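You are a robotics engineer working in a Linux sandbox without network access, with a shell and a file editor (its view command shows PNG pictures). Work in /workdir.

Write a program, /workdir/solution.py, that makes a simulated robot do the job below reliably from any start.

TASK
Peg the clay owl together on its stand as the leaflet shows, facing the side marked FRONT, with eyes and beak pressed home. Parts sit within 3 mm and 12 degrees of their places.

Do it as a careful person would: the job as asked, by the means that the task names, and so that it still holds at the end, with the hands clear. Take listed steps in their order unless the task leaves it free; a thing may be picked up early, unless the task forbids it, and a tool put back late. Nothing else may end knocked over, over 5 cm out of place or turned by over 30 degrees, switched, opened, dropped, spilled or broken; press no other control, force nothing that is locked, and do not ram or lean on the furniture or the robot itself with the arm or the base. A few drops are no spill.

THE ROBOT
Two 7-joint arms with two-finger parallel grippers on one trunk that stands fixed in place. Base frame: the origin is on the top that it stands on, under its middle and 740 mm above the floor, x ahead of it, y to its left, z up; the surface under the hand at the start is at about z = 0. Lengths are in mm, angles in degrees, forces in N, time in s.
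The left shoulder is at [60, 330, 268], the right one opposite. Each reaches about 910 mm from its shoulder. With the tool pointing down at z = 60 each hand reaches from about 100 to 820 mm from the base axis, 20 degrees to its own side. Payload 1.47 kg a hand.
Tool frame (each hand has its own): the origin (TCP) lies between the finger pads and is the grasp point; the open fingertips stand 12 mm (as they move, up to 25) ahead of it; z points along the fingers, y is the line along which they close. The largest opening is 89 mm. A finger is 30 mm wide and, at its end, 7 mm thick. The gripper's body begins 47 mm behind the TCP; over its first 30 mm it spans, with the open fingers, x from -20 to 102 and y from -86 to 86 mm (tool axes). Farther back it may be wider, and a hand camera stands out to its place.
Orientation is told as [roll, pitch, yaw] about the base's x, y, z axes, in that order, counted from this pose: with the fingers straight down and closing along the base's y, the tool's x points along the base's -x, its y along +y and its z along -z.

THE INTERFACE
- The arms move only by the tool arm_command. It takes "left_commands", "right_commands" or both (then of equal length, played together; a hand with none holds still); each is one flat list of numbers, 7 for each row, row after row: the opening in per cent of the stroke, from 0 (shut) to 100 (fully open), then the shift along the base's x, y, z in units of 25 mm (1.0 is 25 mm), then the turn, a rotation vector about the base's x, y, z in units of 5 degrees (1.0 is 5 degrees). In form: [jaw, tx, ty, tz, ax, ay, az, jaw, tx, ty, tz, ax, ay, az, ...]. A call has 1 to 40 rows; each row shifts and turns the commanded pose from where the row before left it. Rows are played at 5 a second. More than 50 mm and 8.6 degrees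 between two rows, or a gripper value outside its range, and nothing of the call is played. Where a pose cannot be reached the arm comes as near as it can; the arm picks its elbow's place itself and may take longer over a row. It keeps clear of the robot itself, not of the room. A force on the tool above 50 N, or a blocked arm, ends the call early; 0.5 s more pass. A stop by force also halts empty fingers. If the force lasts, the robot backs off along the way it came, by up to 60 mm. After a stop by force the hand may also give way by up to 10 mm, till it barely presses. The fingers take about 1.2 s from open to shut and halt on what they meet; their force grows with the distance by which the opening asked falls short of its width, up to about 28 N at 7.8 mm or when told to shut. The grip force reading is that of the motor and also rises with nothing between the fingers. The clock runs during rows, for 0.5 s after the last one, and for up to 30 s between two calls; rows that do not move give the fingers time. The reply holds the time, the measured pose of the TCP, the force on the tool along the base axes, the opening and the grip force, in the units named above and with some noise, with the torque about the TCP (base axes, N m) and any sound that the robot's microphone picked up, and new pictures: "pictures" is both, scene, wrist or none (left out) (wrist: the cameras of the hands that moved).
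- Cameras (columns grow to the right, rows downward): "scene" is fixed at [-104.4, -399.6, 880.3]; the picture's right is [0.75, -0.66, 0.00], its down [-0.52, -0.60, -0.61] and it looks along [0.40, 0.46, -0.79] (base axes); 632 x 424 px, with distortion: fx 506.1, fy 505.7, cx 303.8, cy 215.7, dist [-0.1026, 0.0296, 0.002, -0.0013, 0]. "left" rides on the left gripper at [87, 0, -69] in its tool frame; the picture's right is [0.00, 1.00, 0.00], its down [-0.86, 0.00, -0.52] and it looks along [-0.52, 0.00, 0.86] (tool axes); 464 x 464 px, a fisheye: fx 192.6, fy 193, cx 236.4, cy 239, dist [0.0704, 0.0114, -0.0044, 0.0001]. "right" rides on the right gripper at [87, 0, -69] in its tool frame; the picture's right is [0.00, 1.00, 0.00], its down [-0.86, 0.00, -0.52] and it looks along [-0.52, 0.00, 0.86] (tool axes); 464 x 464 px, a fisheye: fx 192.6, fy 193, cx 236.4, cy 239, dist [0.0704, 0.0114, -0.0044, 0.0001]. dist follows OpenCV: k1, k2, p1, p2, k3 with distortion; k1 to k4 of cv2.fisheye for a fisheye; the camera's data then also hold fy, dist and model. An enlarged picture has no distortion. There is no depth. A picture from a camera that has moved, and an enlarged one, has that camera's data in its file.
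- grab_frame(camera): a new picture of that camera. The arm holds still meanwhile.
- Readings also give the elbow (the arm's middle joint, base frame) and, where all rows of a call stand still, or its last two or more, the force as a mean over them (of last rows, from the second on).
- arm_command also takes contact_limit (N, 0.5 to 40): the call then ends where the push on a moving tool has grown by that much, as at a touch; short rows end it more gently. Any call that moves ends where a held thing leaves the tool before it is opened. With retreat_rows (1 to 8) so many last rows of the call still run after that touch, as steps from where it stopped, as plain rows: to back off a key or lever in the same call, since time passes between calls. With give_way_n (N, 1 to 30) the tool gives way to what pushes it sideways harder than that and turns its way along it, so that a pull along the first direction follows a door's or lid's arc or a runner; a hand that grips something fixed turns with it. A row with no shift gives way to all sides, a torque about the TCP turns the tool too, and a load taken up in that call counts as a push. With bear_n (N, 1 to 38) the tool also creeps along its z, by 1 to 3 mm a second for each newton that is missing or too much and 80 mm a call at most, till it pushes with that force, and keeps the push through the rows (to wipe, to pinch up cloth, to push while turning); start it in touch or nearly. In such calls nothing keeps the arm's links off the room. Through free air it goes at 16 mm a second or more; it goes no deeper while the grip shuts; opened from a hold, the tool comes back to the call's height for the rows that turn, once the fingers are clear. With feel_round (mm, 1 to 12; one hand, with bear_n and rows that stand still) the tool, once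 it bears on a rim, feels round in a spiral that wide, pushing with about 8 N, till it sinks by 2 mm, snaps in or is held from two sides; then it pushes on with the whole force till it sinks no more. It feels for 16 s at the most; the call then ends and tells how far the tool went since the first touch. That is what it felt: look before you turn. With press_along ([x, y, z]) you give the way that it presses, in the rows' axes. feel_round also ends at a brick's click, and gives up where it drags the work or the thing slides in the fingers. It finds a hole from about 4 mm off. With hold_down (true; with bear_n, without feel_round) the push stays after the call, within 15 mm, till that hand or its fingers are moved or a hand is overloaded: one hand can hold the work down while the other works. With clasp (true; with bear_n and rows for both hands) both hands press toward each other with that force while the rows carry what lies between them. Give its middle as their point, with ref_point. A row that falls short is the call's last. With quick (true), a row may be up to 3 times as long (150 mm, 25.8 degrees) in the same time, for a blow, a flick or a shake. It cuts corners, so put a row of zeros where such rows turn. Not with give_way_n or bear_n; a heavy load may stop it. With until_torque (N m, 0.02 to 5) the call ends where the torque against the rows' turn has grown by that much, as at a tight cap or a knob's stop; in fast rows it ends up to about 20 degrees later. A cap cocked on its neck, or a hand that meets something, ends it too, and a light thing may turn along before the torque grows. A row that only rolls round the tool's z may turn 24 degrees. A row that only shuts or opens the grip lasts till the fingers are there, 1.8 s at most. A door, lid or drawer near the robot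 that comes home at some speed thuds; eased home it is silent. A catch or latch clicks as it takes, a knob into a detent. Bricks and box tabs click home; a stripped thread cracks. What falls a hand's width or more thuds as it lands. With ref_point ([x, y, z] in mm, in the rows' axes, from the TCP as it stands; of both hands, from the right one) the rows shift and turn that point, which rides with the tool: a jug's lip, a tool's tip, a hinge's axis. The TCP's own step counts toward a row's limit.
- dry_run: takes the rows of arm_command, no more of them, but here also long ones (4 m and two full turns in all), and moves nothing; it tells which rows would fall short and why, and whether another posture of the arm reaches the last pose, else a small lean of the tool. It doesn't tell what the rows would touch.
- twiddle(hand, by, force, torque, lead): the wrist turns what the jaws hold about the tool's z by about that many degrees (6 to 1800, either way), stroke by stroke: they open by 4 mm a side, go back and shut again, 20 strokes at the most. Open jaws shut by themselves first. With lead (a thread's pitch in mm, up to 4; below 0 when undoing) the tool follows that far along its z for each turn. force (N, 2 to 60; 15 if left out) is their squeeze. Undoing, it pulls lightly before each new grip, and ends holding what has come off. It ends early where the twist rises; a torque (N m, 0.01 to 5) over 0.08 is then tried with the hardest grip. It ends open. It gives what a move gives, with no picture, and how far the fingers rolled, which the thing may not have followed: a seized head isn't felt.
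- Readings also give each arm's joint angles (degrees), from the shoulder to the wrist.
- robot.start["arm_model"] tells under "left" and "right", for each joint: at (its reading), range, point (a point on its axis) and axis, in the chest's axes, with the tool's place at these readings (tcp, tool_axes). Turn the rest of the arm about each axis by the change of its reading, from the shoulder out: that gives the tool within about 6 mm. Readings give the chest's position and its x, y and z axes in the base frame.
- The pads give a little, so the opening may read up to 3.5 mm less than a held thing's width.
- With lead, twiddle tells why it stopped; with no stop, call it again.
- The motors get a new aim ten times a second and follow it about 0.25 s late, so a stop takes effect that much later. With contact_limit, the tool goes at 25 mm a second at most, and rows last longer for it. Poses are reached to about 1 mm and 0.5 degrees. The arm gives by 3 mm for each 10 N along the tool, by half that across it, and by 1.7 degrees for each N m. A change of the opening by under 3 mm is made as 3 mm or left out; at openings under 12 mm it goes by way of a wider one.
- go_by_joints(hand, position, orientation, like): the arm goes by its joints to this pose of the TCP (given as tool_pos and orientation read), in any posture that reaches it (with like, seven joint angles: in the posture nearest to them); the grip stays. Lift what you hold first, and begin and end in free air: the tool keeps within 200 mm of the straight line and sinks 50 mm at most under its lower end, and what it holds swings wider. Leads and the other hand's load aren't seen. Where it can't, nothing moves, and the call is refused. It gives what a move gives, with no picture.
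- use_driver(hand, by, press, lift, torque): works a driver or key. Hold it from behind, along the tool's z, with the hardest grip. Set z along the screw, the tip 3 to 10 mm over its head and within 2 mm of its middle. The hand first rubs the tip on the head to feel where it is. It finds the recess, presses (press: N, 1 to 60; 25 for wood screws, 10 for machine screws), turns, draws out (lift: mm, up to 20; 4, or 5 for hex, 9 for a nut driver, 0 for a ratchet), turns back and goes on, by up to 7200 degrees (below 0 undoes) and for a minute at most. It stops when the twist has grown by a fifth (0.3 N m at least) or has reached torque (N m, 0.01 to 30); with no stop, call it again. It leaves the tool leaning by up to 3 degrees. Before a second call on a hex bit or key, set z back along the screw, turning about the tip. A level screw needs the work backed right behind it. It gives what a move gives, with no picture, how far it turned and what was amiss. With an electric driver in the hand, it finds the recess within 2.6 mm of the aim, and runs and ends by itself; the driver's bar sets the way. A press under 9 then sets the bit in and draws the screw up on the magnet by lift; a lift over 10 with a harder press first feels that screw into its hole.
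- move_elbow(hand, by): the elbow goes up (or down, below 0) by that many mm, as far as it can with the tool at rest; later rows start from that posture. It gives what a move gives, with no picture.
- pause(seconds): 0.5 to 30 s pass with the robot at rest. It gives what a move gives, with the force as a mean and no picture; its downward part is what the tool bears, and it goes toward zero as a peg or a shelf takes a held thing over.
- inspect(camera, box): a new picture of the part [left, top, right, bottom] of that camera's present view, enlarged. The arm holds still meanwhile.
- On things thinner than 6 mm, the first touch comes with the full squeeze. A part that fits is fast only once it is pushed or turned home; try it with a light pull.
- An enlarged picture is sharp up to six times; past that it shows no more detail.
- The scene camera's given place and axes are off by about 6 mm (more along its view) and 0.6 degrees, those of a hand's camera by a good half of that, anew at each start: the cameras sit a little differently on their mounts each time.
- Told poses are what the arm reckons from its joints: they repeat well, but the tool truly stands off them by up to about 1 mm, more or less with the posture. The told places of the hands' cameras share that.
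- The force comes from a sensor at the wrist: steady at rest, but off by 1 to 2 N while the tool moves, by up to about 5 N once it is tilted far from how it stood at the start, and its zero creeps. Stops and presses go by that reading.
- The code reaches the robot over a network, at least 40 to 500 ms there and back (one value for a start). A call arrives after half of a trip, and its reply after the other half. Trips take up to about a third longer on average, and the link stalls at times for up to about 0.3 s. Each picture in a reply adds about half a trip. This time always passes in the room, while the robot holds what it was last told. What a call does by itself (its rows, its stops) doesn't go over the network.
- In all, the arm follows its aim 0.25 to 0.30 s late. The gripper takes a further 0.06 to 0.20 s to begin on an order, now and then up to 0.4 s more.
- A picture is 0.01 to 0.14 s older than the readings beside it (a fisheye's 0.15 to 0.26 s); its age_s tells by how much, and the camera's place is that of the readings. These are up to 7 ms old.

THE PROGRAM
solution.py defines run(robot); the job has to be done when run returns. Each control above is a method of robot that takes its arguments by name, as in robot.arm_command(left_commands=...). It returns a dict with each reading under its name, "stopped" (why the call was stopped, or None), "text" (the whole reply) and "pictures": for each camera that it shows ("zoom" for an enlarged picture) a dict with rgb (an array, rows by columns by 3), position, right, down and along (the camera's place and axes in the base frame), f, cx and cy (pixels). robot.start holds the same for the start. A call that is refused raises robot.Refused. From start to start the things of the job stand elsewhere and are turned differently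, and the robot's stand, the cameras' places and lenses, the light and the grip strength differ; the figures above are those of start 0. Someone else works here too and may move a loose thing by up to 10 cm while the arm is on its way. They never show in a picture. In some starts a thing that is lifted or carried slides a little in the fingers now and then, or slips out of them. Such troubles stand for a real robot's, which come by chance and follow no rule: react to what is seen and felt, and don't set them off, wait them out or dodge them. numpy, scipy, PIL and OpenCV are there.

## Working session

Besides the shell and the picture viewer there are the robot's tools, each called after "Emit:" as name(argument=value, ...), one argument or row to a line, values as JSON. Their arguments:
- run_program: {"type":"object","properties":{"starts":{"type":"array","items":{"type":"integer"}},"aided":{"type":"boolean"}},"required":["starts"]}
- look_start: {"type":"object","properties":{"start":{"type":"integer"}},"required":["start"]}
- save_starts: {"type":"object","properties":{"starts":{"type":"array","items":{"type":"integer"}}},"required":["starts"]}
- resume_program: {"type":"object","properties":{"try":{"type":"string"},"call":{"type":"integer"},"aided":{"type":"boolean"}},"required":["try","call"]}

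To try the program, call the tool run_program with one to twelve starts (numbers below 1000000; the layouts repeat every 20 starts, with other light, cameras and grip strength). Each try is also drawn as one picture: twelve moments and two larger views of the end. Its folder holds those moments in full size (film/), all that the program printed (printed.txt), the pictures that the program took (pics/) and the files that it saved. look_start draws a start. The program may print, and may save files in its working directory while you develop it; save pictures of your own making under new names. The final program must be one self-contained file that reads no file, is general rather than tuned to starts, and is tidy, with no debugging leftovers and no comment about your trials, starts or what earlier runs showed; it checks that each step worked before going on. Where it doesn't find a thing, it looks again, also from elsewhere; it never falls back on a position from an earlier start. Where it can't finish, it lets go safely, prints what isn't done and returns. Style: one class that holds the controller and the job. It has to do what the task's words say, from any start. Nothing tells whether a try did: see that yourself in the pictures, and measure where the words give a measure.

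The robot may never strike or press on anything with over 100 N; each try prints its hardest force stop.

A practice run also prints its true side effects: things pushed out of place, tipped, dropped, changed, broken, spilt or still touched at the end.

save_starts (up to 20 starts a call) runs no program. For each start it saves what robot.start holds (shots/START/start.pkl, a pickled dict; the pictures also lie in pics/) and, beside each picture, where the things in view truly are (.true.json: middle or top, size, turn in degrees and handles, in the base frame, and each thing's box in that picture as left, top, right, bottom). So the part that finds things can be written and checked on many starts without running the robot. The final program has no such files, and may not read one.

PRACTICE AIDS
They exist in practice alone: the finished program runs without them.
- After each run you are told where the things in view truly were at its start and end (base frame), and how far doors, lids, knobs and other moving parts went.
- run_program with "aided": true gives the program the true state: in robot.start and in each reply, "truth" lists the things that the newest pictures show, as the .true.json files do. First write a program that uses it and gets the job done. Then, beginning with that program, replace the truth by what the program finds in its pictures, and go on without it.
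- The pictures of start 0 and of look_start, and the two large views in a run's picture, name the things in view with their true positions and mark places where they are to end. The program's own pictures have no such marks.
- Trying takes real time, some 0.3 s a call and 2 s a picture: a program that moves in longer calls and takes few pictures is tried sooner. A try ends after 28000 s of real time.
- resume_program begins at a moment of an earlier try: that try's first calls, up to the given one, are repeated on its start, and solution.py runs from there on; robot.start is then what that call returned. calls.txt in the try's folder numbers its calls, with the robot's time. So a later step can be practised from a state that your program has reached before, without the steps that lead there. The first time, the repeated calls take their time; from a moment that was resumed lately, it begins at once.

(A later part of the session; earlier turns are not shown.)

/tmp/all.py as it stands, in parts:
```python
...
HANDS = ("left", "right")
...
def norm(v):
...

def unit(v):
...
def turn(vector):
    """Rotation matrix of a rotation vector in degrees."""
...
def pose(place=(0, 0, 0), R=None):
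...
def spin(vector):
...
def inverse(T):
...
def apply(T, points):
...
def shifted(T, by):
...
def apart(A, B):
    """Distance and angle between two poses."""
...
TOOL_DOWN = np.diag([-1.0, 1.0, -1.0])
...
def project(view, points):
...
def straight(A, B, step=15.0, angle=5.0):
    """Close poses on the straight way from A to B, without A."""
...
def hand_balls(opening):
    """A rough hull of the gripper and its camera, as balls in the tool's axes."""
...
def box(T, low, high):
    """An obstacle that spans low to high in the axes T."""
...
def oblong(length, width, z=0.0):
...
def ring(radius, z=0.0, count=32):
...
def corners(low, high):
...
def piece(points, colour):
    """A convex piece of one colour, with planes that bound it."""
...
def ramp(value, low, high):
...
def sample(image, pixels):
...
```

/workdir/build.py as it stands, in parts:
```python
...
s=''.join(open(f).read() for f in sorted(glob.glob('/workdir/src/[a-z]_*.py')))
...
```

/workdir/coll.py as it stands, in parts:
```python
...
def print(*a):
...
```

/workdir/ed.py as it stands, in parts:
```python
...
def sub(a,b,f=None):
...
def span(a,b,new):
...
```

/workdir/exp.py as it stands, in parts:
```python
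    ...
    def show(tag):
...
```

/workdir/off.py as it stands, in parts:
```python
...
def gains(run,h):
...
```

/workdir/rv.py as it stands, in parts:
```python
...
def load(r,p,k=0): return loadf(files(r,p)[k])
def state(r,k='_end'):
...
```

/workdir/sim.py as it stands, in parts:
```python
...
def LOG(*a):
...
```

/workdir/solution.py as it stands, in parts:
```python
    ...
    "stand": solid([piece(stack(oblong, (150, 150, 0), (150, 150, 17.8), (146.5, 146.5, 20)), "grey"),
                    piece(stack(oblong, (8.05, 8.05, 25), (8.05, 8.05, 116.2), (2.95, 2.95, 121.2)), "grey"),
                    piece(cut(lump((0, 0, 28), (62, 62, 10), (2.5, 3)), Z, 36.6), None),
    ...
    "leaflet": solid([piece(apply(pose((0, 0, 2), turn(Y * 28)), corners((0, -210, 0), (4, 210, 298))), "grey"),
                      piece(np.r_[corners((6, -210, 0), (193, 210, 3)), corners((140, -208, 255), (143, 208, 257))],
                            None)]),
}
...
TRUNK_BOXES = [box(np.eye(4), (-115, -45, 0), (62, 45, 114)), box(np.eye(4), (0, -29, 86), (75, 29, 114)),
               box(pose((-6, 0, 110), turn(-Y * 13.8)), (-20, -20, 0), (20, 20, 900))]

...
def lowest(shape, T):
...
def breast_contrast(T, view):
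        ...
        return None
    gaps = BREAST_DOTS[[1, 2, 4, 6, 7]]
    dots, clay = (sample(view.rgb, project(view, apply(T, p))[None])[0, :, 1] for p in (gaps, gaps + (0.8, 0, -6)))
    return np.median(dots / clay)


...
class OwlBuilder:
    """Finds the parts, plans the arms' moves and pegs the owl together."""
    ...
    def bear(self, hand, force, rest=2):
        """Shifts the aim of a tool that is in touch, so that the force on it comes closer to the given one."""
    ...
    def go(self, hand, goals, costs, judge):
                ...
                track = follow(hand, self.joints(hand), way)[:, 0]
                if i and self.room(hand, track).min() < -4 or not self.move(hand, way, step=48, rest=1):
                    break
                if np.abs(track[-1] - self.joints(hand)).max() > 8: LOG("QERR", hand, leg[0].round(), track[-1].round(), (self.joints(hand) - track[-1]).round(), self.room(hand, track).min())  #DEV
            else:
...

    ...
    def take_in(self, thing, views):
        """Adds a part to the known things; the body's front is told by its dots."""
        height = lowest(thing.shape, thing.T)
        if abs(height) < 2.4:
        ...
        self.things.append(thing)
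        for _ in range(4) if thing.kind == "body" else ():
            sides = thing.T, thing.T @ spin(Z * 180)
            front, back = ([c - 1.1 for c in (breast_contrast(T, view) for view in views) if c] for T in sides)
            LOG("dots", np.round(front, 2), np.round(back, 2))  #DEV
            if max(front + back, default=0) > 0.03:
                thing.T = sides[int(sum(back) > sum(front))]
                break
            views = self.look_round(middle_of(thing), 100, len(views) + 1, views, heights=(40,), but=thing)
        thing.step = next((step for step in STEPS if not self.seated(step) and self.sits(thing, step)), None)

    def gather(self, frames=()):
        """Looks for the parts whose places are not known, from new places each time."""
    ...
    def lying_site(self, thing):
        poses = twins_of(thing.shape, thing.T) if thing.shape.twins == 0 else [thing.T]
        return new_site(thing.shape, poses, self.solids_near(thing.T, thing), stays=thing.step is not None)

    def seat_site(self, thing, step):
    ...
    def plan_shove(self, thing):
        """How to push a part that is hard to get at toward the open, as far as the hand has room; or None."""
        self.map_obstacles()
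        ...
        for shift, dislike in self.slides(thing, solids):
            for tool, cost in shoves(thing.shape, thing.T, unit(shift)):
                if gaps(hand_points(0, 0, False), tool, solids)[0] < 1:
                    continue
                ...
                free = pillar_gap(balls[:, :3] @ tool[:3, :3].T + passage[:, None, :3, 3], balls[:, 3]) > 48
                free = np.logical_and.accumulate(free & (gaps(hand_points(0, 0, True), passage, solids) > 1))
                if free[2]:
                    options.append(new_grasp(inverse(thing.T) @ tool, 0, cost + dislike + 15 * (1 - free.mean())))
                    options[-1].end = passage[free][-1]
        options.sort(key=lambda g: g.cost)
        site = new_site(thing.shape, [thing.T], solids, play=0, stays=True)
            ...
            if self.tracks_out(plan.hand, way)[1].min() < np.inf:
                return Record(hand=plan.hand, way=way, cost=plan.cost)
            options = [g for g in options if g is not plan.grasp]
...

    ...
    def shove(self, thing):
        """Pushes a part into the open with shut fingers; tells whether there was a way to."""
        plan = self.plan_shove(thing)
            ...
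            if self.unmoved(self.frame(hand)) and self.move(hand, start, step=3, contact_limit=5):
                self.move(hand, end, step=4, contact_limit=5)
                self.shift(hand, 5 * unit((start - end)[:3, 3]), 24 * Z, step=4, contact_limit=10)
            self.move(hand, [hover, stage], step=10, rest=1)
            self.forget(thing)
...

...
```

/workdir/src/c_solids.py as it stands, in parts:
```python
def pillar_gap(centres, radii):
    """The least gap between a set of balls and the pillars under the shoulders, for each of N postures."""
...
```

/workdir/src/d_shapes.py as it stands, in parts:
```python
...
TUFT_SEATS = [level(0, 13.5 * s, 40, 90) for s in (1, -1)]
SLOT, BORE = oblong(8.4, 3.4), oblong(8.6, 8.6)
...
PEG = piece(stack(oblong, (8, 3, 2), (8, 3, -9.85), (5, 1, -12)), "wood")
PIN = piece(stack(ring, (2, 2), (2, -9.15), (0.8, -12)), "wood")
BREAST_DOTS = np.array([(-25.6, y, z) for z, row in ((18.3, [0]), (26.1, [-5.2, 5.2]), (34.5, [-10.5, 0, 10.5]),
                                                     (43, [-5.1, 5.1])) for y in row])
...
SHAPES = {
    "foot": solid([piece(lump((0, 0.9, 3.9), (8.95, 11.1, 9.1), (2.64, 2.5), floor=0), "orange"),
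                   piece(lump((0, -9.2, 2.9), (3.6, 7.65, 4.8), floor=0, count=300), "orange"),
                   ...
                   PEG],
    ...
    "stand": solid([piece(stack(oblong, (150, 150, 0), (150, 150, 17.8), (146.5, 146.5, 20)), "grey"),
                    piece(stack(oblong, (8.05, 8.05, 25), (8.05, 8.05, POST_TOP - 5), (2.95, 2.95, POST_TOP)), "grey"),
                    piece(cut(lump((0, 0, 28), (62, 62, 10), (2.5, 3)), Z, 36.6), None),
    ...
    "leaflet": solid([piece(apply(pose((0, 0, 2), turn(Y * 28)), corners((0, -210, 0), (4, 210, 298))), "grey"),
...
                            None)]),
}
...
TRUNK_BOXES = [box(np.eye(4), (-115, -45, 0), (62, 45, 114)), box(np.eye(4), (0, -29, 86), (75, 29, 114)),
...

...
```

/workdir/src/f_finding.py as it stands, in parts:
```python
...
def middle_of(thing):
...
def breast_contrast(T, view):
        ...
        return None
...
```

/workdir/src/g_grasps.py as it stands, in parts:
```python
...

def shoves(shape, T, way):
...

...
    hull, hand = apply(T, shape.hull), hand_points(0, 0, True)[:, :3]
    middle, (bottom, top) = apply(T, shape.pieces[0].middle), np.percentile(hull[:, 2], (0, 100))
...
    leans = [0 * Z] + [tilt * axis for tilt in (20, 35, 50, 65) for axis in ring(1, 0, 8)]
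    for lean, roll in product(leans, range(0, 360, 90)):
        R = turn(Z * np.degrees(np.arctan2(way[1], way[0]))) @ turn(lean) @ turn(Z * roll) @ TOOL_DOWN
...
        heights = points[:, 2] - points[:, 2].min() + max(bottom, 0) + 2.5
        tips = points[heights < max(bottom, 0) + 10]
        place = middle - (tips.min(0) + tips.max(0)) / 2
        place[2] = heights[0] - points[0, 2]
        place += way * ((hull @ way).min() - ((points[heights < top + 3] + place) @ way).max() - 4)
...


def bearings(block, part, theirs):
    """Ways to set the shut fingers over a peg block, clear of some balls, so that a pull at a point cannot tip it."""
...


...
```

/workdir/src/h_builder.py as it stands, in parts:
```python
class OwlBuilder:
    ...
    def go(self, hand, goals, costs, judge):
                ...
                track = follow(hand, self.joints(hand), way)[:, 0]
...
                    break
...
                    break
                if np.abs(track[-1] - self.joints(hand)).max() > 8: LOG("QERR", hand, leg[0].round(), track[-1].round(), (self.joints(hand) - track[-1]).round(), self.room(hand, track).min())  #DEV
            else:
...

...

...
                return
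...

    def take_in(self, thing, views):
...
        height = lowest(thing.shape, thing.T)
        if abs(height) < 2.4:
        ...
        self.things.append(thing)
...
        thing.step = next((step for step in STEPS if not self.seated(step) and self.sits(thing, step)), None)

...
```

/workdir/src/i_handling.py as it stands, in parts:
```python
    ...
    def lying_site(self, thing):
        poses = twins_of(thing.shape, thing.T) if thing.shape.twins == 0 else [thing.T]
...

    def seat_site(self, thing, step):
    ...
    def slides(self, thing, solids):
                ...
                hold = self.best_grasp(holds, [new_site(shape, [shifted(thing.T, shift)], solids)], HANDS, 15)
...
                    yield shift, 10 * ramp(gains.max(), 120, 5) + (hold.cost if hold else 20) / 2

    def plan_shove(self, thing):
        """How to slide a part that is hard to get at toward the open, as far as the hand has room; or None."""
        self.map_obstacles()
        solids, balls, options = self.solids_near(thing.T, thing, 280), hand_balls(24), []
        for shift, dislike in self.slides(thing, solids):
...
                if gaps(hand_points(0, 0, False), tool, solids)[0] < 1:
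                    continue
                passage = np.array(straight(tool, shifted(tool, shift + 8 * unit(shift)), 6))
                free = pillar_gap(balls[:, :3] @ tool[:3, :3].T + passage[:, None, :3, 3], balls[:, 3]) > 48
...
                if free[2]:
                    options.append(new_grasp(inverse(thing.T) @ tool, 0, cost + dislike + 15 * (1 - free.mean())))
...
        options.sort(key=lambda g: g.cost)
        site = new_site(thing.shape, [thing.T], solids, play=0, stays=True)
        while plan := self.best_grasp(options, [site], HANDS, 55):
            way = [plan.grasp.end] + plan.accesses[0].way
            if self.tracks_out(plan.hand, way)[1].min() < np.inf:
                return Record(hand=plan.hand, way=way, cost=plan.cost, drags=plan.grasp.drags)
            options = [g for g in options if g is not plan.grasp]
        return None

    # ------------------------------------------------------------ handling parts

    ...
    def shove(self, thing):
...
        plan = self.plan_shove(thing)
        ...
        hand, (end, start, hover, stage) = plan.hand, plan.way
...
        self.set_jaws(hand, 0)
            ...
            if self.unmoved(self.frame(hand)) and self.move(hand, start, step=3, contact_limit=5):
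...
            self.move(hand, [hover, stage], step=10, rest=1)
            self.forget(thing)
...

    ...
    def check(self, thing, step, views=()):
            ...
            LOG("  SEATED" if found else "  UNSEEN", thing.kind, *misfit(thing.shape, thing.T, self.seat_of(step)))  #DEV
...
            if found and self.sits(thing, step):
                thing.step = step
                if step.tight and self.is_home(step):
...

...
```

```bash
cd /workdir && cat ed.py && cat > e1.py <<'E'
from ed import *
sub('''    gaps = BREAST_DOTS[[1, 2, 4, 6, 7]]
    dots, clay = (sample(view.rgb, project(view, apply(T, p))[None])[0, :, 1] for p in (gaps, gaps + (0.8, 0, -6)))
    return np.median(dots / clay)''','''    places = BREAST_DOTS[[1, 2, 4, 6, 7]] + np.array([(0, 0, 0), (0.8, 0, -6), (0.8, 0, 6)])[:, None]
    dots, below, above = (sample(view.rgb, project(view, apply(T, p))[None])[0, :, 1] for p in places)
    return np.median(dots / np.maximum(below, above))''')
sub('''        """Adds a part to the known things; the body's front is told by its dots."""
''','''        """Adds a part to the known things."""
''')
sub('''        for _ in range(4) if thing.kind == "body" else ():
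            sides = thing.T, thing.T @ spin(Z * 180)
            front, back = ([c - 1.1 for c in (breast_contrast(T, view) for view in views) if c] for T in sides)
            LOG("dots", np.round(front, 2), np.round(back, 2))  #DEV
            if max(front + back, default=0) > 0.03:
                thing.T = sides[int(sum(back) > sum(front))]
                break
            views = self.look_round(middle_of(thing), 100, len(views) + 1, views, heights=(40,), but=thing)
''','''        if thing.kind == "body":
            self.find_breast(thing, views)
''')
sub('''    def take_in(self, thing, views):
''','''    def find_breast(self, body, views):
        """Tells the body's front from its back by the dots, looking from more sides till they show."""
        sides = body.T, body.T @ spin(Z * 180)
        for _ in range(6):
            contrasts = [max(filter(None, (breast_contrast(T, view) for view in views)), default=1.04) for T in sides]
            LOG("dots", np.round(contrasts, 2), len(views))  #DEV
            body.T = sides[np.argmax(contrasts)]
            if max(contrasts) > 1.1:
                return
            views = self.look_round(apply(body.T, BREAST_DOTS[4]), 100, len(views) + 1, views, heights=(30, 45))

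    def take_in(self, thing, views):
''')
sub('''            if found and self.sits(thing, step):
''','''            if found and thing.kind == "body":
                self.find_breast(thing, views)
            if found and self.sits(thing, step):
''')
sub('''        return new_site(thing.shape, poses, self.solids_near(thing.T, thing), stays=thing.step is not None)
''','''        below, stays = apply(self.named("stand").T, POST_TOP * Z) - thing.T[:3, 3], thing.step is not None
        lift = 32 + (0 if stays or norm(below[:2]) > 5 else below[2])
        return new_site(thing.shape, poses, self.solids_near(thing.T, thing), 0, lift * Z, stays=stays)
''')
sub('''SLOT, BORE = oblong(8.4, 3.4), oblong(8.6, 8.6)
''','''SLOT, BORE = oblong(8.4, 3.4), oblong(8.6, 8.6)
POST_TOP = 121.2
''')
sub('''(8.05, 8.05, 116.2), (2.95, 2.95, 121.2))''','''(8.05, 8.05, POST_TOP - 5), (2.95, 2.95, POST_TOP))''')
sub('''                      piece(np.r_[corners((6, -210, 0), (193, 210, 3)), corners((140, -208, 255), (143, 208, 257))],
                            None)]),''','''                      piece(corners((6, -210, 0), (193, 210, 3)), None),
                      piece(np.r_[corners((6, -136, 0), (185, 136, 3)), corners((140, -136, 255), (143, 136, 257))],
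                            None)]),''')
sub('''               box(pose((-6, 0, 110), turn(-Y * 13.8)), (-20, -20, 0), (20, 20, 900))]''',
'''               box(pose((-6, 0, 110), turn(-Y * 13.8)), (-20, -20, 0), (20, 20, 900)),
               box(np.eye(4), (-400, -150, 740), (0, 150, 1300))]''')
sub('''                if i and self.room(hand, track).min() < -4 or not self.move(hand, way, step=48, rest=1):
                    break
''','''                if i and self.room(hand, track).min() < -4:
                    break
                if not self.move(hand, way, step=48, rest=1):
                    reached = np.argmin([sum(apart(T, self.tool(hand))) for T in way])
                    self.move(hand, way[:reached][:-4:-1], step=48, rest=1)
                    break
''')
span('def shoves(shape, T, way):','def bearings(','''def shoves(shape, T, way):
    """Ways to slide a part at T along a level way with the shut fingers: (tool pose, cost, whether they drag it).

    They push it from low behind, or drag it by its top."""
    hull, hand = apply(T, shape.hull), hand_points(0, 0, True)[:, :3]
    middle, (bottom, top) = apply(T, shape.pieces[0].middle), np.percentile(hull[:, 2], (0, 100))
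    crown = hull[hull[:, 2] > top - 0.5].mean(0) + 3 * Z
    leans = [0 * Z] + [tilt * axis for tilt in (20, 35, 50, 65) for axis in ring(1, 0, 8)]
    for lean, roll in product(leans, range(0, 360, 90)):
        R = turn(Z * np.degrees(np.arctan2(way[1], way[0]))) @ turn(lean) @ turn(Z * roll) @ TOOL_DOWN
        points, cost = hand @ R.T, (norm(lean) / 45) ** 2 + 4 * (1 - abs(R[:, 1] @ way))
        heights = points[:, 2] - points[:, 2].min() + max(bottom, 0) + 2.5
        tips = points[heights < max(bottom, 0) + 10]
        place = middle - (tips.min(0) + tips.max(0)) / 2
        place[2] = heights[0] - points[0, 2]
        place += way * ((hull @ way).min() - ((points[heights < top + 3] + place) @ way).max() - 4)
        yield pose(place, R), cost, False
        sole = points[heights < heights.min() + 0.3]
        if norm(np.ptp(sole, axis=0)) > 10:
            yield pose(crown - sole.mean(0), R), 4 + 3 * (norm(lean) / 45) ** 2, True


''')
sub('''            for tool, cost in shoves(thing.shape, thing.T, unit(shift)):
''','''            for tool, cost, drags in shoves(thing.shape, thing.T, unit(shift)):
''')
sub('''                free = np.logical_and.accumulate(free & (gaps(hand_points(0, 0, True), passage, solids) > 1))
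''','''                free &= gaps(hand_points(0, 0, True), pose(-4 * drags * Z) @ passage, solids) > 1
                free = np.logical_and.accumulate(free)
''')
sub('''                    options[-1].end = passage[free][-1]
''','''                    options[-1].end, options[-1].drags = passage[free][-1], drags
''')
sub('''Record(hand=plan.hand, way=way, cost=plan.cost)''','''Record(hand=plan.hand, way=way, cost=plan.cost, drags=plan.grasp.drags)''')
sub('''                yield shift, 10 * ramp(gains.max(), 120, 5) + (hold.cost if hold else 20) / 2
''','''                if hold or gains.max() > 35:
                    yield shift, 10 * ramp(gains.max(), 120, 5) + (hold.cost if hold else 20) / 2
''')
sub('''        """How to push a part that''','''        """How to slide a part that''')
sub('''        """Pushes a part into the open''','''        """Slides a part into the open''')
sub('''LOG("  SHOVE", thing.kind, hand,''','''LOG("  SHOVE", thing.kind, hand, "drag" * plan.drags,''')
sub('''                self.move(hand, end, step=4, contact_limit=5)
                self.shift(hand, 5 * unit((start - end)[:3, 3]), 24 * Z, step=4, contact_limit=10)
''','''                if plan.drags:
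                    self.shift(hand, -5 * Z, step=1, contact_limit=2.5)
                    LOG("  touch", self.tool(hand)[:3, 3] - start[:3, 3], self.force(hand))  #DEV
                self.shift(hand, (end - start)[:3, 3], step=4, contact_limit=9 if plan.drags else 5)
                LOG("  slid", self.tool(hand)[:3, 3] - start[:3, 3], self.force(hand))  #DEV
                self.shift(hand, 5 * (Z if plan.drags else unit((start - end)[:3, 3])), 24 * Z, step=4, contact_limit=10)
''')
E
python3 e1.py; cat > t1.py <<'E'
from rv import *
import time
for run,c,k in (('027.303','c295',3),('027.310','c715',11),('027.310','c645',11)):
    b=state(run); V,T,K=load(run,c); t=T[0]; b.things.append(t); b.map_obstacles()
    t0=time.time(); p=b.plan(t,STEPS[k]); print(run,p and (p.hand,p.how,p.cost),round(time.time()-t0))
    t0=time.time(); p=b.plan_shove(t); print('  shove',p and (p.hand,p.cost,p.drags,(p.way[0]-p.way[1])[:3,3],p.way[1][:3,1],p.way[1][:3,2]),round(time.time()-t0))
E
python3 t1.py
```

```text
import glob
def sub(a,b,f=None):
    fs=[x for x in ([f] if f else sorted(glob.glob('/workdir/src/*.py'))) if a in open(x).read()]
    if len(fs)!=1 or open(fs[0]).read().count(a)!=1: print('!!! EDIT FAILED',fs,a[:80]); return
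    s=open(fs[0]).read(); open(fs[0],'w').write(s.replace(a,b))
def span(a,b,new):
    "replace from a up to (not incl.) b"
    fs=[x for x in sorted(glob.glob('/workdir/src/*.py')) if a in open(x).read()]
    if len(fs)!=1 or (b and b not in open(fs[0]).read()): print('!!! SPAN FAILED',fs,a[:80]); open('/tmp/failed_span.txt','a').write(new); return
    s=open(fs[0]).read(); i=s.index(a); open(fs[0],'w').write(s[:i]+new+(s[s.index(b,i):] if b else ''))
027.303 ('left', 'lay', 20.94246306165398) 4
  shove ('left', 6.936727228064993, True, array([-53.87,  93.61,   0.04]), array([-0.87, -0.5 ,  0.  ]), array([ 0.29, -0.5 , -0.82])) 7
027.310 None 2
  shove ('left', 9.124687207422435, True, array([-54.11,  93.47,   0.04]), array([-0.5 ,  0.87, -0.  ]), array([-0.5 , -0.29, -0.82])) 2
027.310 None 2
  shove ('left', 9.176183580821206, True, array([-54.11,  93.47,   0.04]), array([-0.5 ,  0.87, -0.  ]), array([-0.5 , -0.29, -0.82])) 2
```

```bash
cd /workdir && cat build.py | head -30; python3 - <<'E'
from ed import *
sub('''                    LOG("  touch", self.tool(hand)[:3, 3] - start[:3, 3], self.force(hand))  #DEV
                self.shift(hand, (end - start)[:3, 3], step=4, contact_limit=9 if plan.drags else 5)
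''','''                    LOG("  touch", self.tool(hand)[:3, 3] - start[:3, 3], self.force(hand))  #DEV
                    self.bear(hand, free + 4 * Z)
                    LOG("  bear", self.tool(hand)[:3, 3] - start[:3, 3], self.force(hand), free)  #DEV
                self.shift(hand, (end - start)[:3, 3], step=4, contact_limit=9 if plan.drags else 5)
''')
sub('''                if plan.drags:
                    self.shift(hand, -5 * Z, step=1, contact_limit=2.5)
''','''                if plan.drags:
                    free = self.force(hand)
                    self.shift(hand, -5 * Z, step=1, contact_limit=2.5)
''')
E
cat > exp_drag.py <<'E'

_shoves = shoves
def shoves(*a): return (s for s in _shoves(*a) if s[2])
def _exp(self):
    self.oriented = True
    done = []
    for kind in ("tuft", "wing", "eye", "foot", "tail", "wing", "head"):
        st = self.named("stand").T[:3, 3]
        ts = sorted([t for t in self.things if t.kind == kind and lowest(t.shape, t.T) < 5], key=lambda t: norm(middle_of(t) - st))
        if not ts: continue
        t = ts[0]; a = middle_of(t); old = list(self.things)
        self.setbacks = []
        if self.shove(t):
            self.gather()
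            new = [x for x in self.things if all(x is not o for o in old)]
            LOG("MOVED", kind, a, [(x.kind, middle_of(x) - a) for x in new])
        else: LOG("NOSHOVE", kind, a)
    return True
OwlBuilder.assemble = _exp
E
python3 build.py resume runs/027_start310/state0.pkl && cat exp_drag.py >> solution.py && python3 -m py_compile solution.py && grep "STEP 0" runs/027_start310/log.txt
```

```text
"build.py [final | resume STATE.pkl]"
import glob,sys,re
s=''.join(open(f).read() for f in sorted(glob.glob('/workdir/src/[a-z]_*.py')))
if sys.argv[1:2]==['final']:
    out=[]
    for l in s.split('\n'):
        if '#DEV:' in l: out.append(re.match(' *',l)[0]+l.split('#DEV:')[1])
        elif '#DEV' not in l: out.append(l)
    s='\n'.join(out)
else:
    s+=open('/workdir/devtail.py').read()+'RESUME = %r\n'%(open(sys.argv[2],'rb').read() if sys.argv[1:2]==['resume'] else None)
open('/workdir/solution.py','w').write(s);compile(s,'s','exec');print(len(s.split('\n')),'lines')
2729 lines
 164 c83 ==== STEP 0 foot clock 177.6
```

Emit:
resume_program(
  try="027_start310",
  call=83,
)

```text
start 310: the program ran to its end; ended at 690 s after 187 calls; force stops 0; side effects: none; picture: runs/028_start310/film.png
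truly, at the start (base frame, mm): owl body middle [106.0, -15.0, 33.0], turned 35.0 degrees; owl head middle [269.0, 302.0, 20.0], turned -103.0 degrees; ear tuft middle [293.0, 88.0, 8.0], turned -88.0 degrees; owl foot middle [408.0, -68.0, 12.0], turned 104.0 degrees; owl wing middle [399.0, 91.0, 8.0], turned 71.0 degrees; ear tuft middle [63.0, -148.0, 6.0], turned 175.0 degrees; owl foot middle [428.0, 0.0, 8.0], turned 152.0 degrees; owl wing middle [181.0, 216.0, 6.0], turned 155.0 degrees; owl tail middle [190.0, -130.0, 6.0], turned 46.0 degrees; owl eye middle [306.0, -245.0, 21.0], turned -78.0 degrees; owl eye middle [241.0, -403.0, 11.0], turned 177.0 degrees; owl beak middle [352.0, -236.0, 26.0], turned -78.0 degrees; low peg block middle [323.0, -216.0, 11.0], turned -78.0 degrees; owl leaflet middle [569.0, -34.0, 133.0], turned -94.0 degrees; tall peg block middle [373.0, 200.0, 27.0], turned -90.0 degrees
truly, at the end (base frame, mm): owl body middle [106.0, -15.0, 33.0], turned 35.0 degrees; owl head middle [363.0, 355.0, 20.0], turned -103.0 degrees; ear tuft middle [292.0, 90.0, 6.0], turned -87.0 degrees; owl foot middle [408.0, -68.0, 12.0], turned 104.0 degrees; owl wing middle [348.0, 115.0, 6.0], turned 128.0 degrees; ear tuft middle [63.0, -148.0, 6.0], turned 175.0 degrees; owl foot middle [428.0, 3.0, 8.0], turned 152.0 degrees; owl wing middle [181.0, 216.0, 6.0], turned 155.0 degrees; owl tail middle [172.0, -167.0, 6.0], turned 46.0 degrees; owl eye middle [306.0, -245.0, 21.0], turned -78.0 degrees; owl eye middle [249.0, -402.0, 7.0], turned 171.0 degrees; owl beak middle [352.0, -236.0, 26.0], turned -78.0 degrees; tall peg block middle [373.0, 200.0, 27.0], turned -90.0 degrees; low peg block middle [323.0, -216.0, 11.0], turned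 -78.0 degrees
Not done: foot, foot, tail, body, wing, wing, head, eye, eye, beak, tuft, tuft
```

```bash
cd /workdir && grep -E "SHOVE|touch|bear|slid|MOVED|STOP" runs/028_start310/log.txt | sed -E 's/ +/ /g' | cut -c1-170
```

```text
 79 c1 SHOVE tuft left drag 11.0 [292.15 88.19 8.95] [-22.84 84.98 0.01] [ 0.26 -0.97 0. ] [-0. 0. -1.]
 99 c11 touch [ 0.29 0.33 -4.66] [ 0. -0.1 0.4]
 100 c12 bear [ 0.29 0.33 -5.76] [-0.1 -0.3 0.3] [-0.2 -0.3 0.3]
 103 c13 slid [-22.51 86.43 -6.06] [-0.1 -0.2 0.2]
 126 c30 MOVED tuft [292.15 88.19 8.95] [('tuft', array([ 0.59, 1.59, -2.74]))]
 130 c30 SHOVE wing left drag 19.1 [398.66 90.66 8.04] [-50.25 28.96 0.01] [-0.5 -0.87 -0. ] [-0. 0. -1.]
 143 c39 STOP stopped in row 5 (left hand): the force on the tool changed by as much as was asked; the c
 143 c39 touch [ 0.98 0.58 -2.93] [-0.2 -0.2 1. ]
 144 c40 bear [ 1.08 0.38 -3.03] [-0.7 0.1 3. ] [-0.2 -0.1 0.5]
 147 c41 slid [-50.62 29.28 -4.23] [-0.3 -0.3 0.4]
 166 c56 MOVED wing [398.66 90.66 8.04] [('wing', array([-1.23, 8.38, -1.78]))]
 179 c56 SHOVE eye left drag 9.7 [ 241.6 -402.81 11.1 ] [108. 0.09 -0.02] [-1. -0. 0.] [ 0. -0.34 -0.94]
 197 c65 STOP stopped in row 5 (left hand): the force on the tool changed by as much as was asked; the c
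 197 c65 touch [-0.66 -0.29 -2.35] [-0.3 -0.1 0.9]
 198 c66 bear [-0.66 -0.59 -2.35] [-0.3 -0.2 2.5] [-0.4 0.1 0.6]
 202 c67 slid [107.04 -0.69 -3.75] [-0.6 -0.1 0.4]
 222 c82 MOVED eye [ 241.6 -402.81 11.1 ] [('eye', array([ 7.71, 0.66, -3.64]))]
 226 c82 SHOVE foot left drag 11.9 [427.36 0.38 8.65] [-0.03 38. 0. ] [-1. -0. 0.] [-0. -0. -1.]
 238 c90 STOP stopped in row 5 (left hand): the force on the tool changed by as much as was asked; the c
 238 c90 touch [ 0.61 -0.99 -2.96] [-0.2 -0.3 0.8]
 239 c91 bear [ 0.71 -1.09 -3.16] [-0.2 0.1 3. ] [-0.1 -0.2 0.5]
 241 c92 slid [ 0.31 36.81 -3.56] [-0.3 -0.3 0.5]
 263 c108 MOVED foot [427.36 0.38 8.65] [('foot', array([ 0.59, 2.07, -0.12]))]
 270 c108 SHOVE tail left drag 12.5 [ 190.66 -129.39 6.17] [-23.97 -41.59 0. ] [ 0.87 -0.5 0. ] [-0. 0. -1.]
 283 c116 STOP stopped in row 5 (left hand): the force on the tool changed by as much as was asked; the c
 283 c116 touch [ 0.2 -0.33 -3.55] [-0.3 -0.1 0.9]
 284 c117 bear [ 0.3 -0.53 -3.55] [-0.5 0.4 3. ] [-0.2 -0.1 0.5]
 287 c118 slid [-23.6 -41.83 -3.45] [0.5 0.9 3.3]
 306 c133 MOVED tail [ 190.66 -129.39 6.17] [('tail', array([-18.28, -36.61, -0.19]))]
 313 c133 SHOVE wing left drag 10.0 [397.43 99.04 6.26] [-46.37 12.39 0.01] [-0.26 -0.97 0. ] [ 0. 0. -1.]
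 326 c141 STOP stopped in row 5 (left hand): the force on the tool changed by as much as was asked; the c
 326 c141 touch [ 1.09 -0.83 -3.33] [-0.4 -0.3 0.9]
 327 c142 bear [ 1.29 -1.23 -3.33] [-0.9 -0.6 6.2] [-0.2 0.2 0.7]
 329 c143 slid [-45.11 11.07 -3.13] [ 1.1 -0.6 4.3]
 349 c158 MOVED wing [397.43 99.04 6.26] [('wing', array([-49.55, 15.69, -0.14]))]
 357 c158 SHOVE head right drag 8.7 [269.46 301.93 20.1 ] [93.49 54.07 -0.01] [-0.47 0.81 0.34] [-0.17 0.3 -0.94]
 376 c168 STOP stopped in row 5 (right hand): the force on the tool changed by as much as was asked; the 
 376 c168 touch [-0.25 1.15 -3.53] [0.3 0. 0.2]
 377 c169 bear [-0.15 1.35 -3.63] [0.1 0.2 2.6] [ 0.3 -0.1 0.3]
 383 c170 slid [94.85 54.95 -3.53] [-0.2 -1. 3.4]
 405 c185 MOVED head [269.46 301.93 20.1 ] [('head', array([93.34, 52.94, -0.07]))]
```

```bash
cd /workdir && python3 - <<'E'
from ed import *
span('''                if plan.drags:
                    free = self.force(hand)''','''                LOG("  slid"''','''                bearing = dict(bear_n=3, press_along=[0, 0, -1]) if plan.drags else {}
                self.move(hand, [], rest=6, **bearing)
                LOG("  touch", self.tool(hand)[:3, 3] - start[:3, 3], self.force(hand))  #DEV
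                self.shift(hand, (end - start)[:3, 3], step=3, contact_limit=9 if plan.drags else 5, **bearing)
''')
sub('''4 + 3 * (norm(lean) / 45) ** 2, True''','''7 + 3 * (norm(lean) / 45) ** 2 - np.ptp(sole @ way) / 10, True''')
E
python3 build.py resume runs/027_start310/state0.pkl && sed -i 's/"tail", "wing", "head"/"tuft", "foot"/' exp_drag.py && cat exp_drag.py >> solution.py && python3 -m py_compile solution.py && grep -n "def shove(self" -A22 solution.py
```

```text
2726 lines
2304:    def shove(self, thing):
2305-        """Slides a part into the open with shut fingers; tells whether there was a way to."""
2306-        plan = self.plan_shove(thing)
2307-        if not plan:
2308-            return False
2309-        hand, (end, start, hover, stage) = plan.hand, plan.way
2310-        LOG("  SHOVE", thing.kind, hand, "drag" * plan.drags, round(plan.cost, 1), middle_of(thing), (end - start)[:3, 3], start[:3, 1], start[:3, 2])  #DEV
2311-        self.set_jaws(hand, 0)
2312-        if self.approach(hand, plan.way):
2313-            if self.unmoved(self.frame(hand)) and self.move(hand, start, step=3, contact_limit=5):
2314-                bearing = dict(bear_n=3, press_along=[0, 0, -1]) if plan.drags else {}
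2315-                self.move(hand, [], rest=6, **bearing)
2316-                LOG("  touch", self.tool(hand)[:3, 3] - start[:3, 3], self.force(hand))  #DEV
2317-                self.shift(hand, (end - start)[:3, 3], step=3, contact_limit=9 if plan.drags else 5, **bearing)
2318-                LOG("  slid", self.tool(hand)[:3, 3] - start[:3, 3], self.force(hand))  #DEV
2319-                self.shift(hand, 5 * (Z if plan.drags else unit((start - end)[:3, 3])), 24 * Z, step=4, contact_limit=10)
2320-            self.move(hand, [hover, stage], step=10, rest=1)
2321-            self.forget(thing)
2322-        self.set_jaws(hand, STROKE)
2323-        return True
2324-
2325-    def offer(self, hand, way):
2326-        """Holds the part out, low and beside the stand, where the other hand can follow a way in this tool's axes."""
```

Emit:
resume_program(
  try="027_start310",
  call=83,
)

```text
start 310: the program ran to its end; ended at 680 s after 178 calls; force stops 0; side effects: none; picture: runs/029_start310/film.png
truly, at the start (base frame, mm): owl body middle [106.0, -15.0, 33.0], turned 35.0 degrees; owl head middle [269.0, 302.0, 20.0], turned -103.0 degrees; ear tuft middle [293.0, 88.0, 8.0], turned -88.0 degrees; owl foot middle [408.0, -68.0, 12.0], turned 104.0 degrees; owl wing middle [399.0, 91.0, 8.0], turned 71.0 degrees; ear tuft middle [63.0, -148.0, 6.0], turned 175.0 degrees; owl foot middle [428.0, 0.0, 8.0], turned 152.0 degrees; owl wing middle [181.0, 216.0, 6.0], turned 155.0 degrees; owl tail middle [190.0, -130.0, 6.0], turned 46.0 degrees; owl eye middle [306.0, -245.0, 21.0], turned -78.0 degrees; owl eye middle [241.0, -403.0, 11.0], turned 177.0 degrees; owl beak middle [352.0, -236.0, 26.0], turned -78.0 degrees; low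 peg block middle [323.0, -216.0, 11.0], turned -78.0 degrees; owl leaflet middle [569.0, -34.0, 133.0], turned -94.0 degrees; tall peg block middle [373.0, 200.0, 27.0], turned -90.0 degrees
truly, at the end (base frame, mm): 
Not done: foot, foot, tail, body, wing, wing, head, eye, eye, beak, tuft, tuft
```

```bash
cd /workdir && grep -E "SHOVE|touch|bear|slid|MOVED|STOP|Error" runs/029_start310/log.txt | sed -E 's/ +/ /g' | cut -c1-170
```

```text
 5 c1 SHOVE tuft right drag 11.7 [292.15 88.19 8.95] [-22.84 84.98 0.01] [0.97 0.26 0. ] [-0. 0. -1.]
 22 c10 touch [-0.89 0.28 -0.96] [-0.2 -1.2 2.5]
 25 c11 STOP stopped in row 30 (right hand): the force on the tool changed by as much as was asked; the
 25 c11 slid [-23.69 78.98 -20.76] [-1.1 -0.1 1.3]
 46 c26 MOVED tuft [292.15 88.19 8.95] [('tuft', array([-0.63, 0.21, -2.76]))]
 52 c26 SHOVE wing left drag 19.5 [398.66 90.66 8.04] [-50.25 28.96 0.01] [-0.5 -0.87 -0. ] [-0. 0. -1.]
 64 c34 touch [ 1.28 -0.22 -3.03] [ 0. -0.6 2.6]
 68 c35 slid [-49.82 28.08 -11.33] [-0.1 -0.1 0.3]
 90 c50 MOVED wing [398.66 90.66 8.04] [('wing', array([-16.38, 25.33, 0.03]))]
 106 c50 SHOVE eye left drag 10.1 [ 241.6 -402.81 11.1 ] [108. 0.09 -0.02] [ 0. -0.94 0.34] [ 0. -0.34 -0.94]
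 124 c59 touch [-0.06 -1.03 -3.79] [-0.6 -0.3 3. ]
 129 c60 slid [106.64 -0.63 -26.19] [-2.7 1. 4.6]
 152 c76 MOVED eye [ 241.6 -402.81 11.1 ] [('eye', array([36.69, 6.96, -0.06]))]
 156 c76 SHOVE foot left drag 12.2 [427.36 0.38 8.65] [-0.05 68. 0. ] [-1. -0. 0.] [-0. -0. -1.]
 169 c84 touch [ 0.81 -1.19 -3.36] [-0.4 0.2 3.7]
 172 c85 slid [ -0.09 68.91 -16.66] [-0.2 -0.2 0.3]
 195 c100 MOVED foot [427.36 0.38 8.65] [('foot', array([ 0.96, 9.29, -0.09]))]
 198 c100 SHOVE tuft left drag 13.6 [291.52 88.4 6.19] [-108. -0.09 0.02] [ 0. -1. 0.] [ 0. 0. -1.]
 222 c112 touch [ 0.06 -0.97 -3.23] [-2.8 1.2 8. ]
 227 c113 slid [-108.04 -0.27 -15.73] [-0.4 -0.2 0.4]
 284 c152 MOVED tuft [291.52 88.4 6.19] [('tuft', array([-1.56, -1.01, -0.07]))]
 287 c152 SHOVE foot left drag 12.3 [428.31 9.67 8.57] [-0.05 58. 0. ] [-1. -0. -0.] [-0. 0. -1.]
 298 c160 touch [ 0.92 -0.2 -3.07] [-0.7 0.1 4.1]
 301 c161 slid [ 0.12 58.3 -10.77] [-0.3 -0.4 0.5]
 324 c176 MOVED foot [428.31 9.67 8.57] [('foot', array([ 1.48, 16.1 , -0.09]))]
```

```bash
cd /workdir && cat > e2.py <<'E'
from ed import *
span('def shoves(shape, T, way):','def bearings(','''def shoves(shape, T, way):
    """Ways to set the shut fingers close behind a part at T, the lower the better, to push it along a level way."""
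    hull, hand = apply(T, shape.hull), hand_points(0, 0, True)[:, :3]
    height, across = np.ptp(np.maximum(hull[:, 2], 0)), np.cross(Z, way)
    fingers = np.array([[(-16.4, -8.4, -40)], [(16.4, 8.4, fingertip(0) + 1.2)]])
    leans = [0 * Z] + [tilt * axis for tilt in (20, 35, 50, 65) for axis in ring(1, 0, 8)]
    for lean, roll in product(leans, range(0, 360, 90)):
        R = np.c_[way, across, Z] @ turn(lean) @ turn(Z * roll) @ TOOL_DOWN
        points, cost = hand @ R.T, (norm(lean) / 45) ** 2 + 4 * (1 - abs(R[:, 1] @ way))
        for depth, dislike in ((height - 2.5, 0), (height / 2.5, 4), (1.2, 10)):
            tips = points[points[:, 2] < points[:, 2].min() + min(depth, 7.5)]
            target = hull[hull[:, 2] > hull[:, 2].max() - depth]
            place = (target.min(0) + target.max(0) - tips.min(0) - tips.max(0)) / 2
            place[2] = hull[:, 2].max() - depth - points[:, 2].min()
            for aside in (0, -4, 4):
                backs = (fingers - (hull - place - aside * across) @ R) / (way @ R + 1e-9)
                enter, leave = backs.min(0).max(1), backs.max(0).min(1)
                back = leave[enter < leave].max(initial=0) + min(depth / 4, 3)
                tool = pose(place + aside * across - back * way, R)
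                yield new_grasp(inverse(T) @ tool, 0, cost + dislike + abs(aside) / 2)


''')
span('    def plan_shove(self, thing):','    # ------------------------------------------------------------ handling parts','''    def plan_shove(self, thing):
        """How to push a part that is hard to get at toward the open, as far as the hand has room; or None."""
        self.map_obstacles()
        solids, balls, options = self.solids_near(thing.T, thing, 280), hand_balls(24), []
        site, best, limit = new_site(thing.shape, [thing.T], solids, play=0, stays=True), None, 55
        for shift, dislike in self.slides(thing, solids):
            sets = list(shoves(thing.shape, thing.T, unit(shift)))
            options += [(g.cost + dislike + c[0], dislike, g, shift) for g, c in zip(sets, rough_costs(site, sets))]
        for bound, dislike, setting, shift in sorted(options, key=lambda option: option[0]):
            if bound >= limit:
                break
            tool = thing.T @ setting.tool
            passage = np.array(straight(tool, shifted(tool, shift + 6 * unit(shift)), 6))
            free = pillar_gap(balls[:, :3] @ tool[:3, :3].T + passage[:, None, :3, 3], balls[:, 3]) > 48
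            free = np.logical_and.accumulate(free & (gaps(hand_points(0, 0, True), passage, solids) > 1))
            dislike += 15 * (1 - free.mean())
            if free[2] and (plan := self.best_grasp([setting], [site], HANDS, limit - dislike)):
                way = [passage[free][-1]] + plan.accesses[0].way
                if self.tracks_out(plan.hand, way)[1].min() < np.inf:
                    best, limit = Record(hand=plan.hand, way=way), plan.cost + dislike - 2
                    best.cost = limit + 2  #DEV
        return best

''')
sub('''        """Slides a part into the open''','''        """Pushes a part into the open''')
sub('''hand, "drag" * plan.drags,''','''hand,''')
span('''            if self.unmoved(self.frame(hand)) and self.move(hand, start, step=3, contact_limit=5):
                bearing''','''            self.move(hand, [hover, stage], step=10, rest=1)''','''            if self.unmoved(self.frame(hand)):
                self.move(hand, shifted(start, -Z), step=2, contact_limit=3)
                LOG("  touch", self.tool(hand)[:3, 3] - start[:3, 3], self.force(hand))  #DEV
            if apart(self.tool(hand), start)[0] < 3:
                self.shift(hand, (end - start)[:3, 3], step=4, contact_limit=6)
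                LOG("  slid", self.tool(hand)[:3, 3] - start[:3, 3], self.force(hand))  #DEV
                self.shift(hand, 1.5 * unit((start - end)[:3, 3]), 24 * Z, step=4, contact_limit=10)
''')
E
python3 e2.py; cat > t1.py <<'E'
from rv import *
import time
for run,c,k in (('027.303','c295',3),('027.310','c715',11),('027.310','c645',11),('027.310','c667',11),('027.310','c687',11),('027.310','015*',11)):
    b=state(run); V,T,K=load(run,c); t=T[0]; b.things.append(t); b.map_obstacles(); t.T=shifted(t.T,-Z*lowest(t.shape,t.T)*.8)
    t0=time.time(); p=b.plan_shove(t); print(run,c,'shove',p and (p.hand,round(p.cost,1),(p.way[0]-p.way[1])[:3,3],p.way[1][:3,1],p.way[1][:3,2],apply(p.way[1],fingertip(0)*Z)),round(time.time()-t0))
    if not p: print([(s.round(),round(c,1)) for s,c in b.slides(t,b.solids_near(t.T,t,280))])
print({k:(len(s.hull),len(s.skin)) for k,s in SHAPES.items() if s.grips})
E
python3 t1.py; grep -n "def solid" -A22 src/c_solids.py
```

```text
027.303 c295 shove ('left', 6.7, array([-52.87,  91.87,   0.04]), array([ 0.56, -0.62,  0.54]), array([-0.2 , -0.74, -0.64]), array([550.61, 138.43,  45.44])) 7
027.310 c715 shove ('right', 17.0, array([-106.  ,   -0.13,    0.17]), array([-0.03,  0.97, -0.24]), array([-0.24, -0.24, -0.94]), array([304.2 ,  90.11,  12.73])) 2
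027.310 c645 shove ('right', 17.1, array([-106.  ,   -0.13,    0.17]), array([-0.03,  0.97, -0.24]), array([-0.24, -0.24, -0.94]), array([303.82,  90.2 ,  12.7 ])) 2
027.310 c667 shove ('left', 17.0, array([-106.  ,   -0.13,    0.17]), array([ 0.03, -0.97,  0.24]), array([-0.24, -0.24, -0.94]), array([305.02,  89.72,  12.88])) 2
027.310 c687 shove ('right', 17.0, array([-106.  ,   -0.13,    0.17]), array([-0.03,  0.97, -0.24]), array([-0.24, -0.24, -0.94]), array([304.37,  90.1 ,  12.71])) 2
027.310 015* shove ('right', 12.3, array([-106.  ,   -0.13,    0.17]), array([ 1.,  0., -0.]), array([ 0.  , -0.57, -0.82]), array([317.5 ,  78.24,  18.44])) 3
{'foot': (322, 1334), 'tail': (322, 2133), 'wing': (405, 3600), 'tuft': (289, 635), 'beak': (128, 468), 'eye': (128, 668), 'body': (507, 6710), 'head': (506, 4828)}
133:def solid(pieces, marks=(), twins=1, grips=(), rests=(0,)):
134-    """A thing's shape; twins is how often it looks the same in a turn about its z (0: always)."""
135-    points = np.concatenate([p.points for p in pieces])
136-    middle = (points.min(0) + points.max(0)) / 2
137-    main = pieces[0]
138-    clay = np.concatenate([p.points for p in pieces if p.colour == main.colour])
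139-    return Record(pieces=pieces, marks=list(marks), twins=twins, grips=grips, rests=rests,
140-                  area=ConvexHull(clay).area / 3.3, bulky=main.half.min() > 15,
141-                  core=0.3 * main.middle + 0.7 * main.points[(main.points @ all_round(20).T).argmax(0)],
142-                  middle=middle, reach=norm(points - middle).max(), colour=main.colour,
143-                  hull=points[np.unique((points @ all_round(600).T).argmax(0))], silhouettes=None,
144-                  skin=np.concatenate([surface(p.points, 1.5) for p in pieces]) if grips else None)
```

```bash
cd /workdir && cat > exp_drag.py <<'E'

_shoves = shoves
LEVEL = [0]
def shoves(shape, T, way):
    top = apply(T, shape.hull)[:, 2].max(); P = hand_points(0, 0, False)[:, :3]
    return (g for g in _shoves(shape, T, way) if top - apply(T @ g.tool, P)[:, 2].min() < LEVEL[0])
def _exp(self):
    self.oriented = True
    for kind, LEVEL[0] in (("tuft", 2), ("tuft", 99), ("foot", 8), ("wing", 99), ("foot", 99), ("eye", 99)):
        st = self.named("stand").T[:3, 3]
        ts = sorted([t for t in self.things if t.kind == kind and lowest(t.shape, t.T) < 5], key=lambda t: norm(middle_of(t) - st))
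        if not ts: continue
        t = ts[0]; a = middle_of(t); old = list(self.things)
        self.setbacks = []
        if self.shove(t):
            self.gather()
            new = [x for x in self.things if all(x is not o for o in old)]
            LOG("MOVED", kind, a, [(x.kind, middle_of(x) - a) for x in new])
        else: LOG("NOSHOVE", kind, a)
    return True
OwlBuilder.assemble = _exp
E
python3 build.py resume runs/027_start310/state0.pkl && cat exp_drag.py >> solution.py && python3 -m py_compile solution.py && echo ok
```

```text
2725 lines
ok
```

Emit:
resume_program(
  try="027_start310",
  call=83,
)

```text
start 310: the program ran to its end; ended at 645 s after 171 calls; force stops 0; side effects: none; picture: runs/030_start310/film.png
truly, at the start (base frame, mm): owl body middle [106.0, -15.0, 33.0], turned 35.0 degrees; owl head middle [269.0, 302.0, 20.0], turned -103.0 degrees; ear tuft middle [293.0, 88.0, 8.0], turned -88.0 degrees; owl foot middle [408.0, -68.0, 12.0], turned 104.0 degrees; owl wing middle [399.0, 91.0, 8.0], turned 71.0 degrees; ear tuft middle [63.0, -148.0, 6.0], turned 175.0 degrees; owl foot middle [428.0, 0.0, 8.0], turned 152.0 degrees; owl wing middle [181.0, 216.0, 6.0], turned 155.0 degrees; owl tail middle [190.0, -130.0, 6.0], turned 46.0 degrees; owl eye middle [306.0, -245.0, 21.0], turned -78.0 degrees; owl eye middle [241.0, -403.0, 11.0], turned 177.0 degrees; owl beak middle [352.0, -236.0, 26.0], turned -78.0 degrees; low peg block middle [323.0, -216.0, 11.0], turned -78.0 degrees; owl leaflet middle [569.0, -34.0, 133.0], turned -94.0 degrees; tall peg block middle [373.0, 200.0, 27.0], turned -90.0 degrees
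truly, at the end (base frame, mm): owl body middle [106.0, -15.0, 33.0], turned 35.0 degrees; owl head middle [269.0, 302.0, 20.0], turned -103.0 degrees; ear tuft middle [263.0, 83.0, 6.0], turned -81.0 degrees; owl foot middle [408.0, -84.0, 12.0], turned 76.0 degrees; owl wing middle [351.0, 117.0, 8.0], turned 76.0 degrees; ear tuft middle [63.0, -148.0, 6.0], turned 175.0 degrees; owl foot middle [430.0, 18.0, 8.0], turned 151.0 degrees; owl wing middle [181.0, 216.0, 6.0], turned 155.0 degrees; owl tail middle [190.0, -130.0, 6.0], turned 46.0 degrees; owl eye middle [306.0, -245.0, 21.0], turned -78.0 degrees; owl eye middle [241.0, -403.0, 11.0], turned 177.0 degrees; owl beak middle [352.0, -236.0, 26.0], turned -78.0 degrees; low peg block middle [323.0, -216.0, 11.0], turned -78.0 degrees; tall peg block middle [373.0, 200.0, 27.0], turned -90.0 degrees
Not done: foot, foot, tail, body, wing, wing, head, eye, eye, beak, tuft, tuft
```

```bash
cd /workdir; grep -E "SHOVE|touch|bear|slid|MOVED|STOP|Error" runs/030_start310/log.txt | sed -E 's/ +/ /g' | cut -c1-150
```

```text
 5 c1 SHOVE tuft left 17.8 [292.15 88.19 8.95] [-106. -0.08 0.02] [ 0.97 0.03 -0.24] [-0.24 0.24 -0.94]
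 19 c9 touch [ 0.39 -0.68 -0.67] [ 0.1 -0.1 0.2]
 22 c10 slid [-105.31 -0.88 -0.87] [0.1 0.2 0.3]
 56 c33 MOVED tuft [292.15 88.19 8.95] [('tuft', array([ 0.55, 0.02, -0.58]))]
 58 c33 SHOVE tuft right 14.5 [292.7 88.22 8.37] [-100.11 -0.08 0.02] [ 1. 0. -0.] [ 0. -0.57 -0.82]
 74 c41 touch [0.41 0.61 0.23] [0.2 0.1 0. ]
 78 c42 slid [-100.99 0.41 -0.27] [ 0. -0.1 0.1]
 107 c58 MOVED tuft [292.7 88.22 8.37] [('tuft', array([-29.41, -5.28, -2.44]))]
 110 c58 SHOVE foot left 18.4 [427.36 0.38 8.65] [-0.03 36. 0. ] [-0. 1. 0.] [-0. -0. -1.]
 126 c66 touch [ 0.64 -0.24 -0.61] [-0.1 -0.1 0.2]
 128 c67 STOP stopped in row 9 (left hand): the force on the tool changed by as much as was asked; the c
 128 c67 slid [ 1.24 34.46 2.99] [-0.4 -0.5 1.6]
 155 c82 MOVED foot [427.36 0.38 8.65] [('foot', array([ 2.33, 17.01, -0.13]))]
 159 c82 SHOVE wing left 15.9 [398.66 90.66 8.04] [-48.52 27.96 0.01] [ 0.86 -0.46 -0.24] [-0.09 0.33 -0.94]
 172 c89 touch [-0.8 -0.3 -0.15] [-0.1 -0.2 0.4]
 175 c90 slid [-49.6 28.5 0.35] [ 0.1 -0.3 0.4]
 226 c121 MOVED wing [398.66 90.66 8.04] [('wing', array([-47.09, 25.56, -0.14]))]
 230 c121 SHOVE foot left 6.5 [408.07 -67.25 11.97] [ 0.05 -66. -0. ] [-0. 1. 0.] [ 0.34 0. -0.94]
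 244 c128 touch [-0.05 0.32 -1.44] [-0.2 -0.4 0.3]
 245 c129 STOP stopped in row 6 (left hand): the force on the tool changed by as much as was asked; the c
 245 c129 slid [ -0.15 -16.38 -1.74] [-0.3 -0.5 0.7]
 273 c145 MOVED foot [408.07 -67.25 11.97] [('foot', array([ 0.56, -15.65, -0.05]))]
 289 c145 SHOVE eye right 10.2 [ 241.6 -402.81 11.1 ] [106. 0.08 -0.02] [-0.82 -0.18 0.54] [-0.54 0.54 -0.64]
 308 c152 touch [-0.13 0.01 -0.63] [ 0.1 -0.1 0.2]
 312 c153 slid [105.17 0.41 -0.73] [ 0. -0.1 -0.2]
 336 c169 MOVED eye [ 241.6 -402.81 11.1 ] [('eye', array([ 0.24, 0.39, -0.18]))]
```

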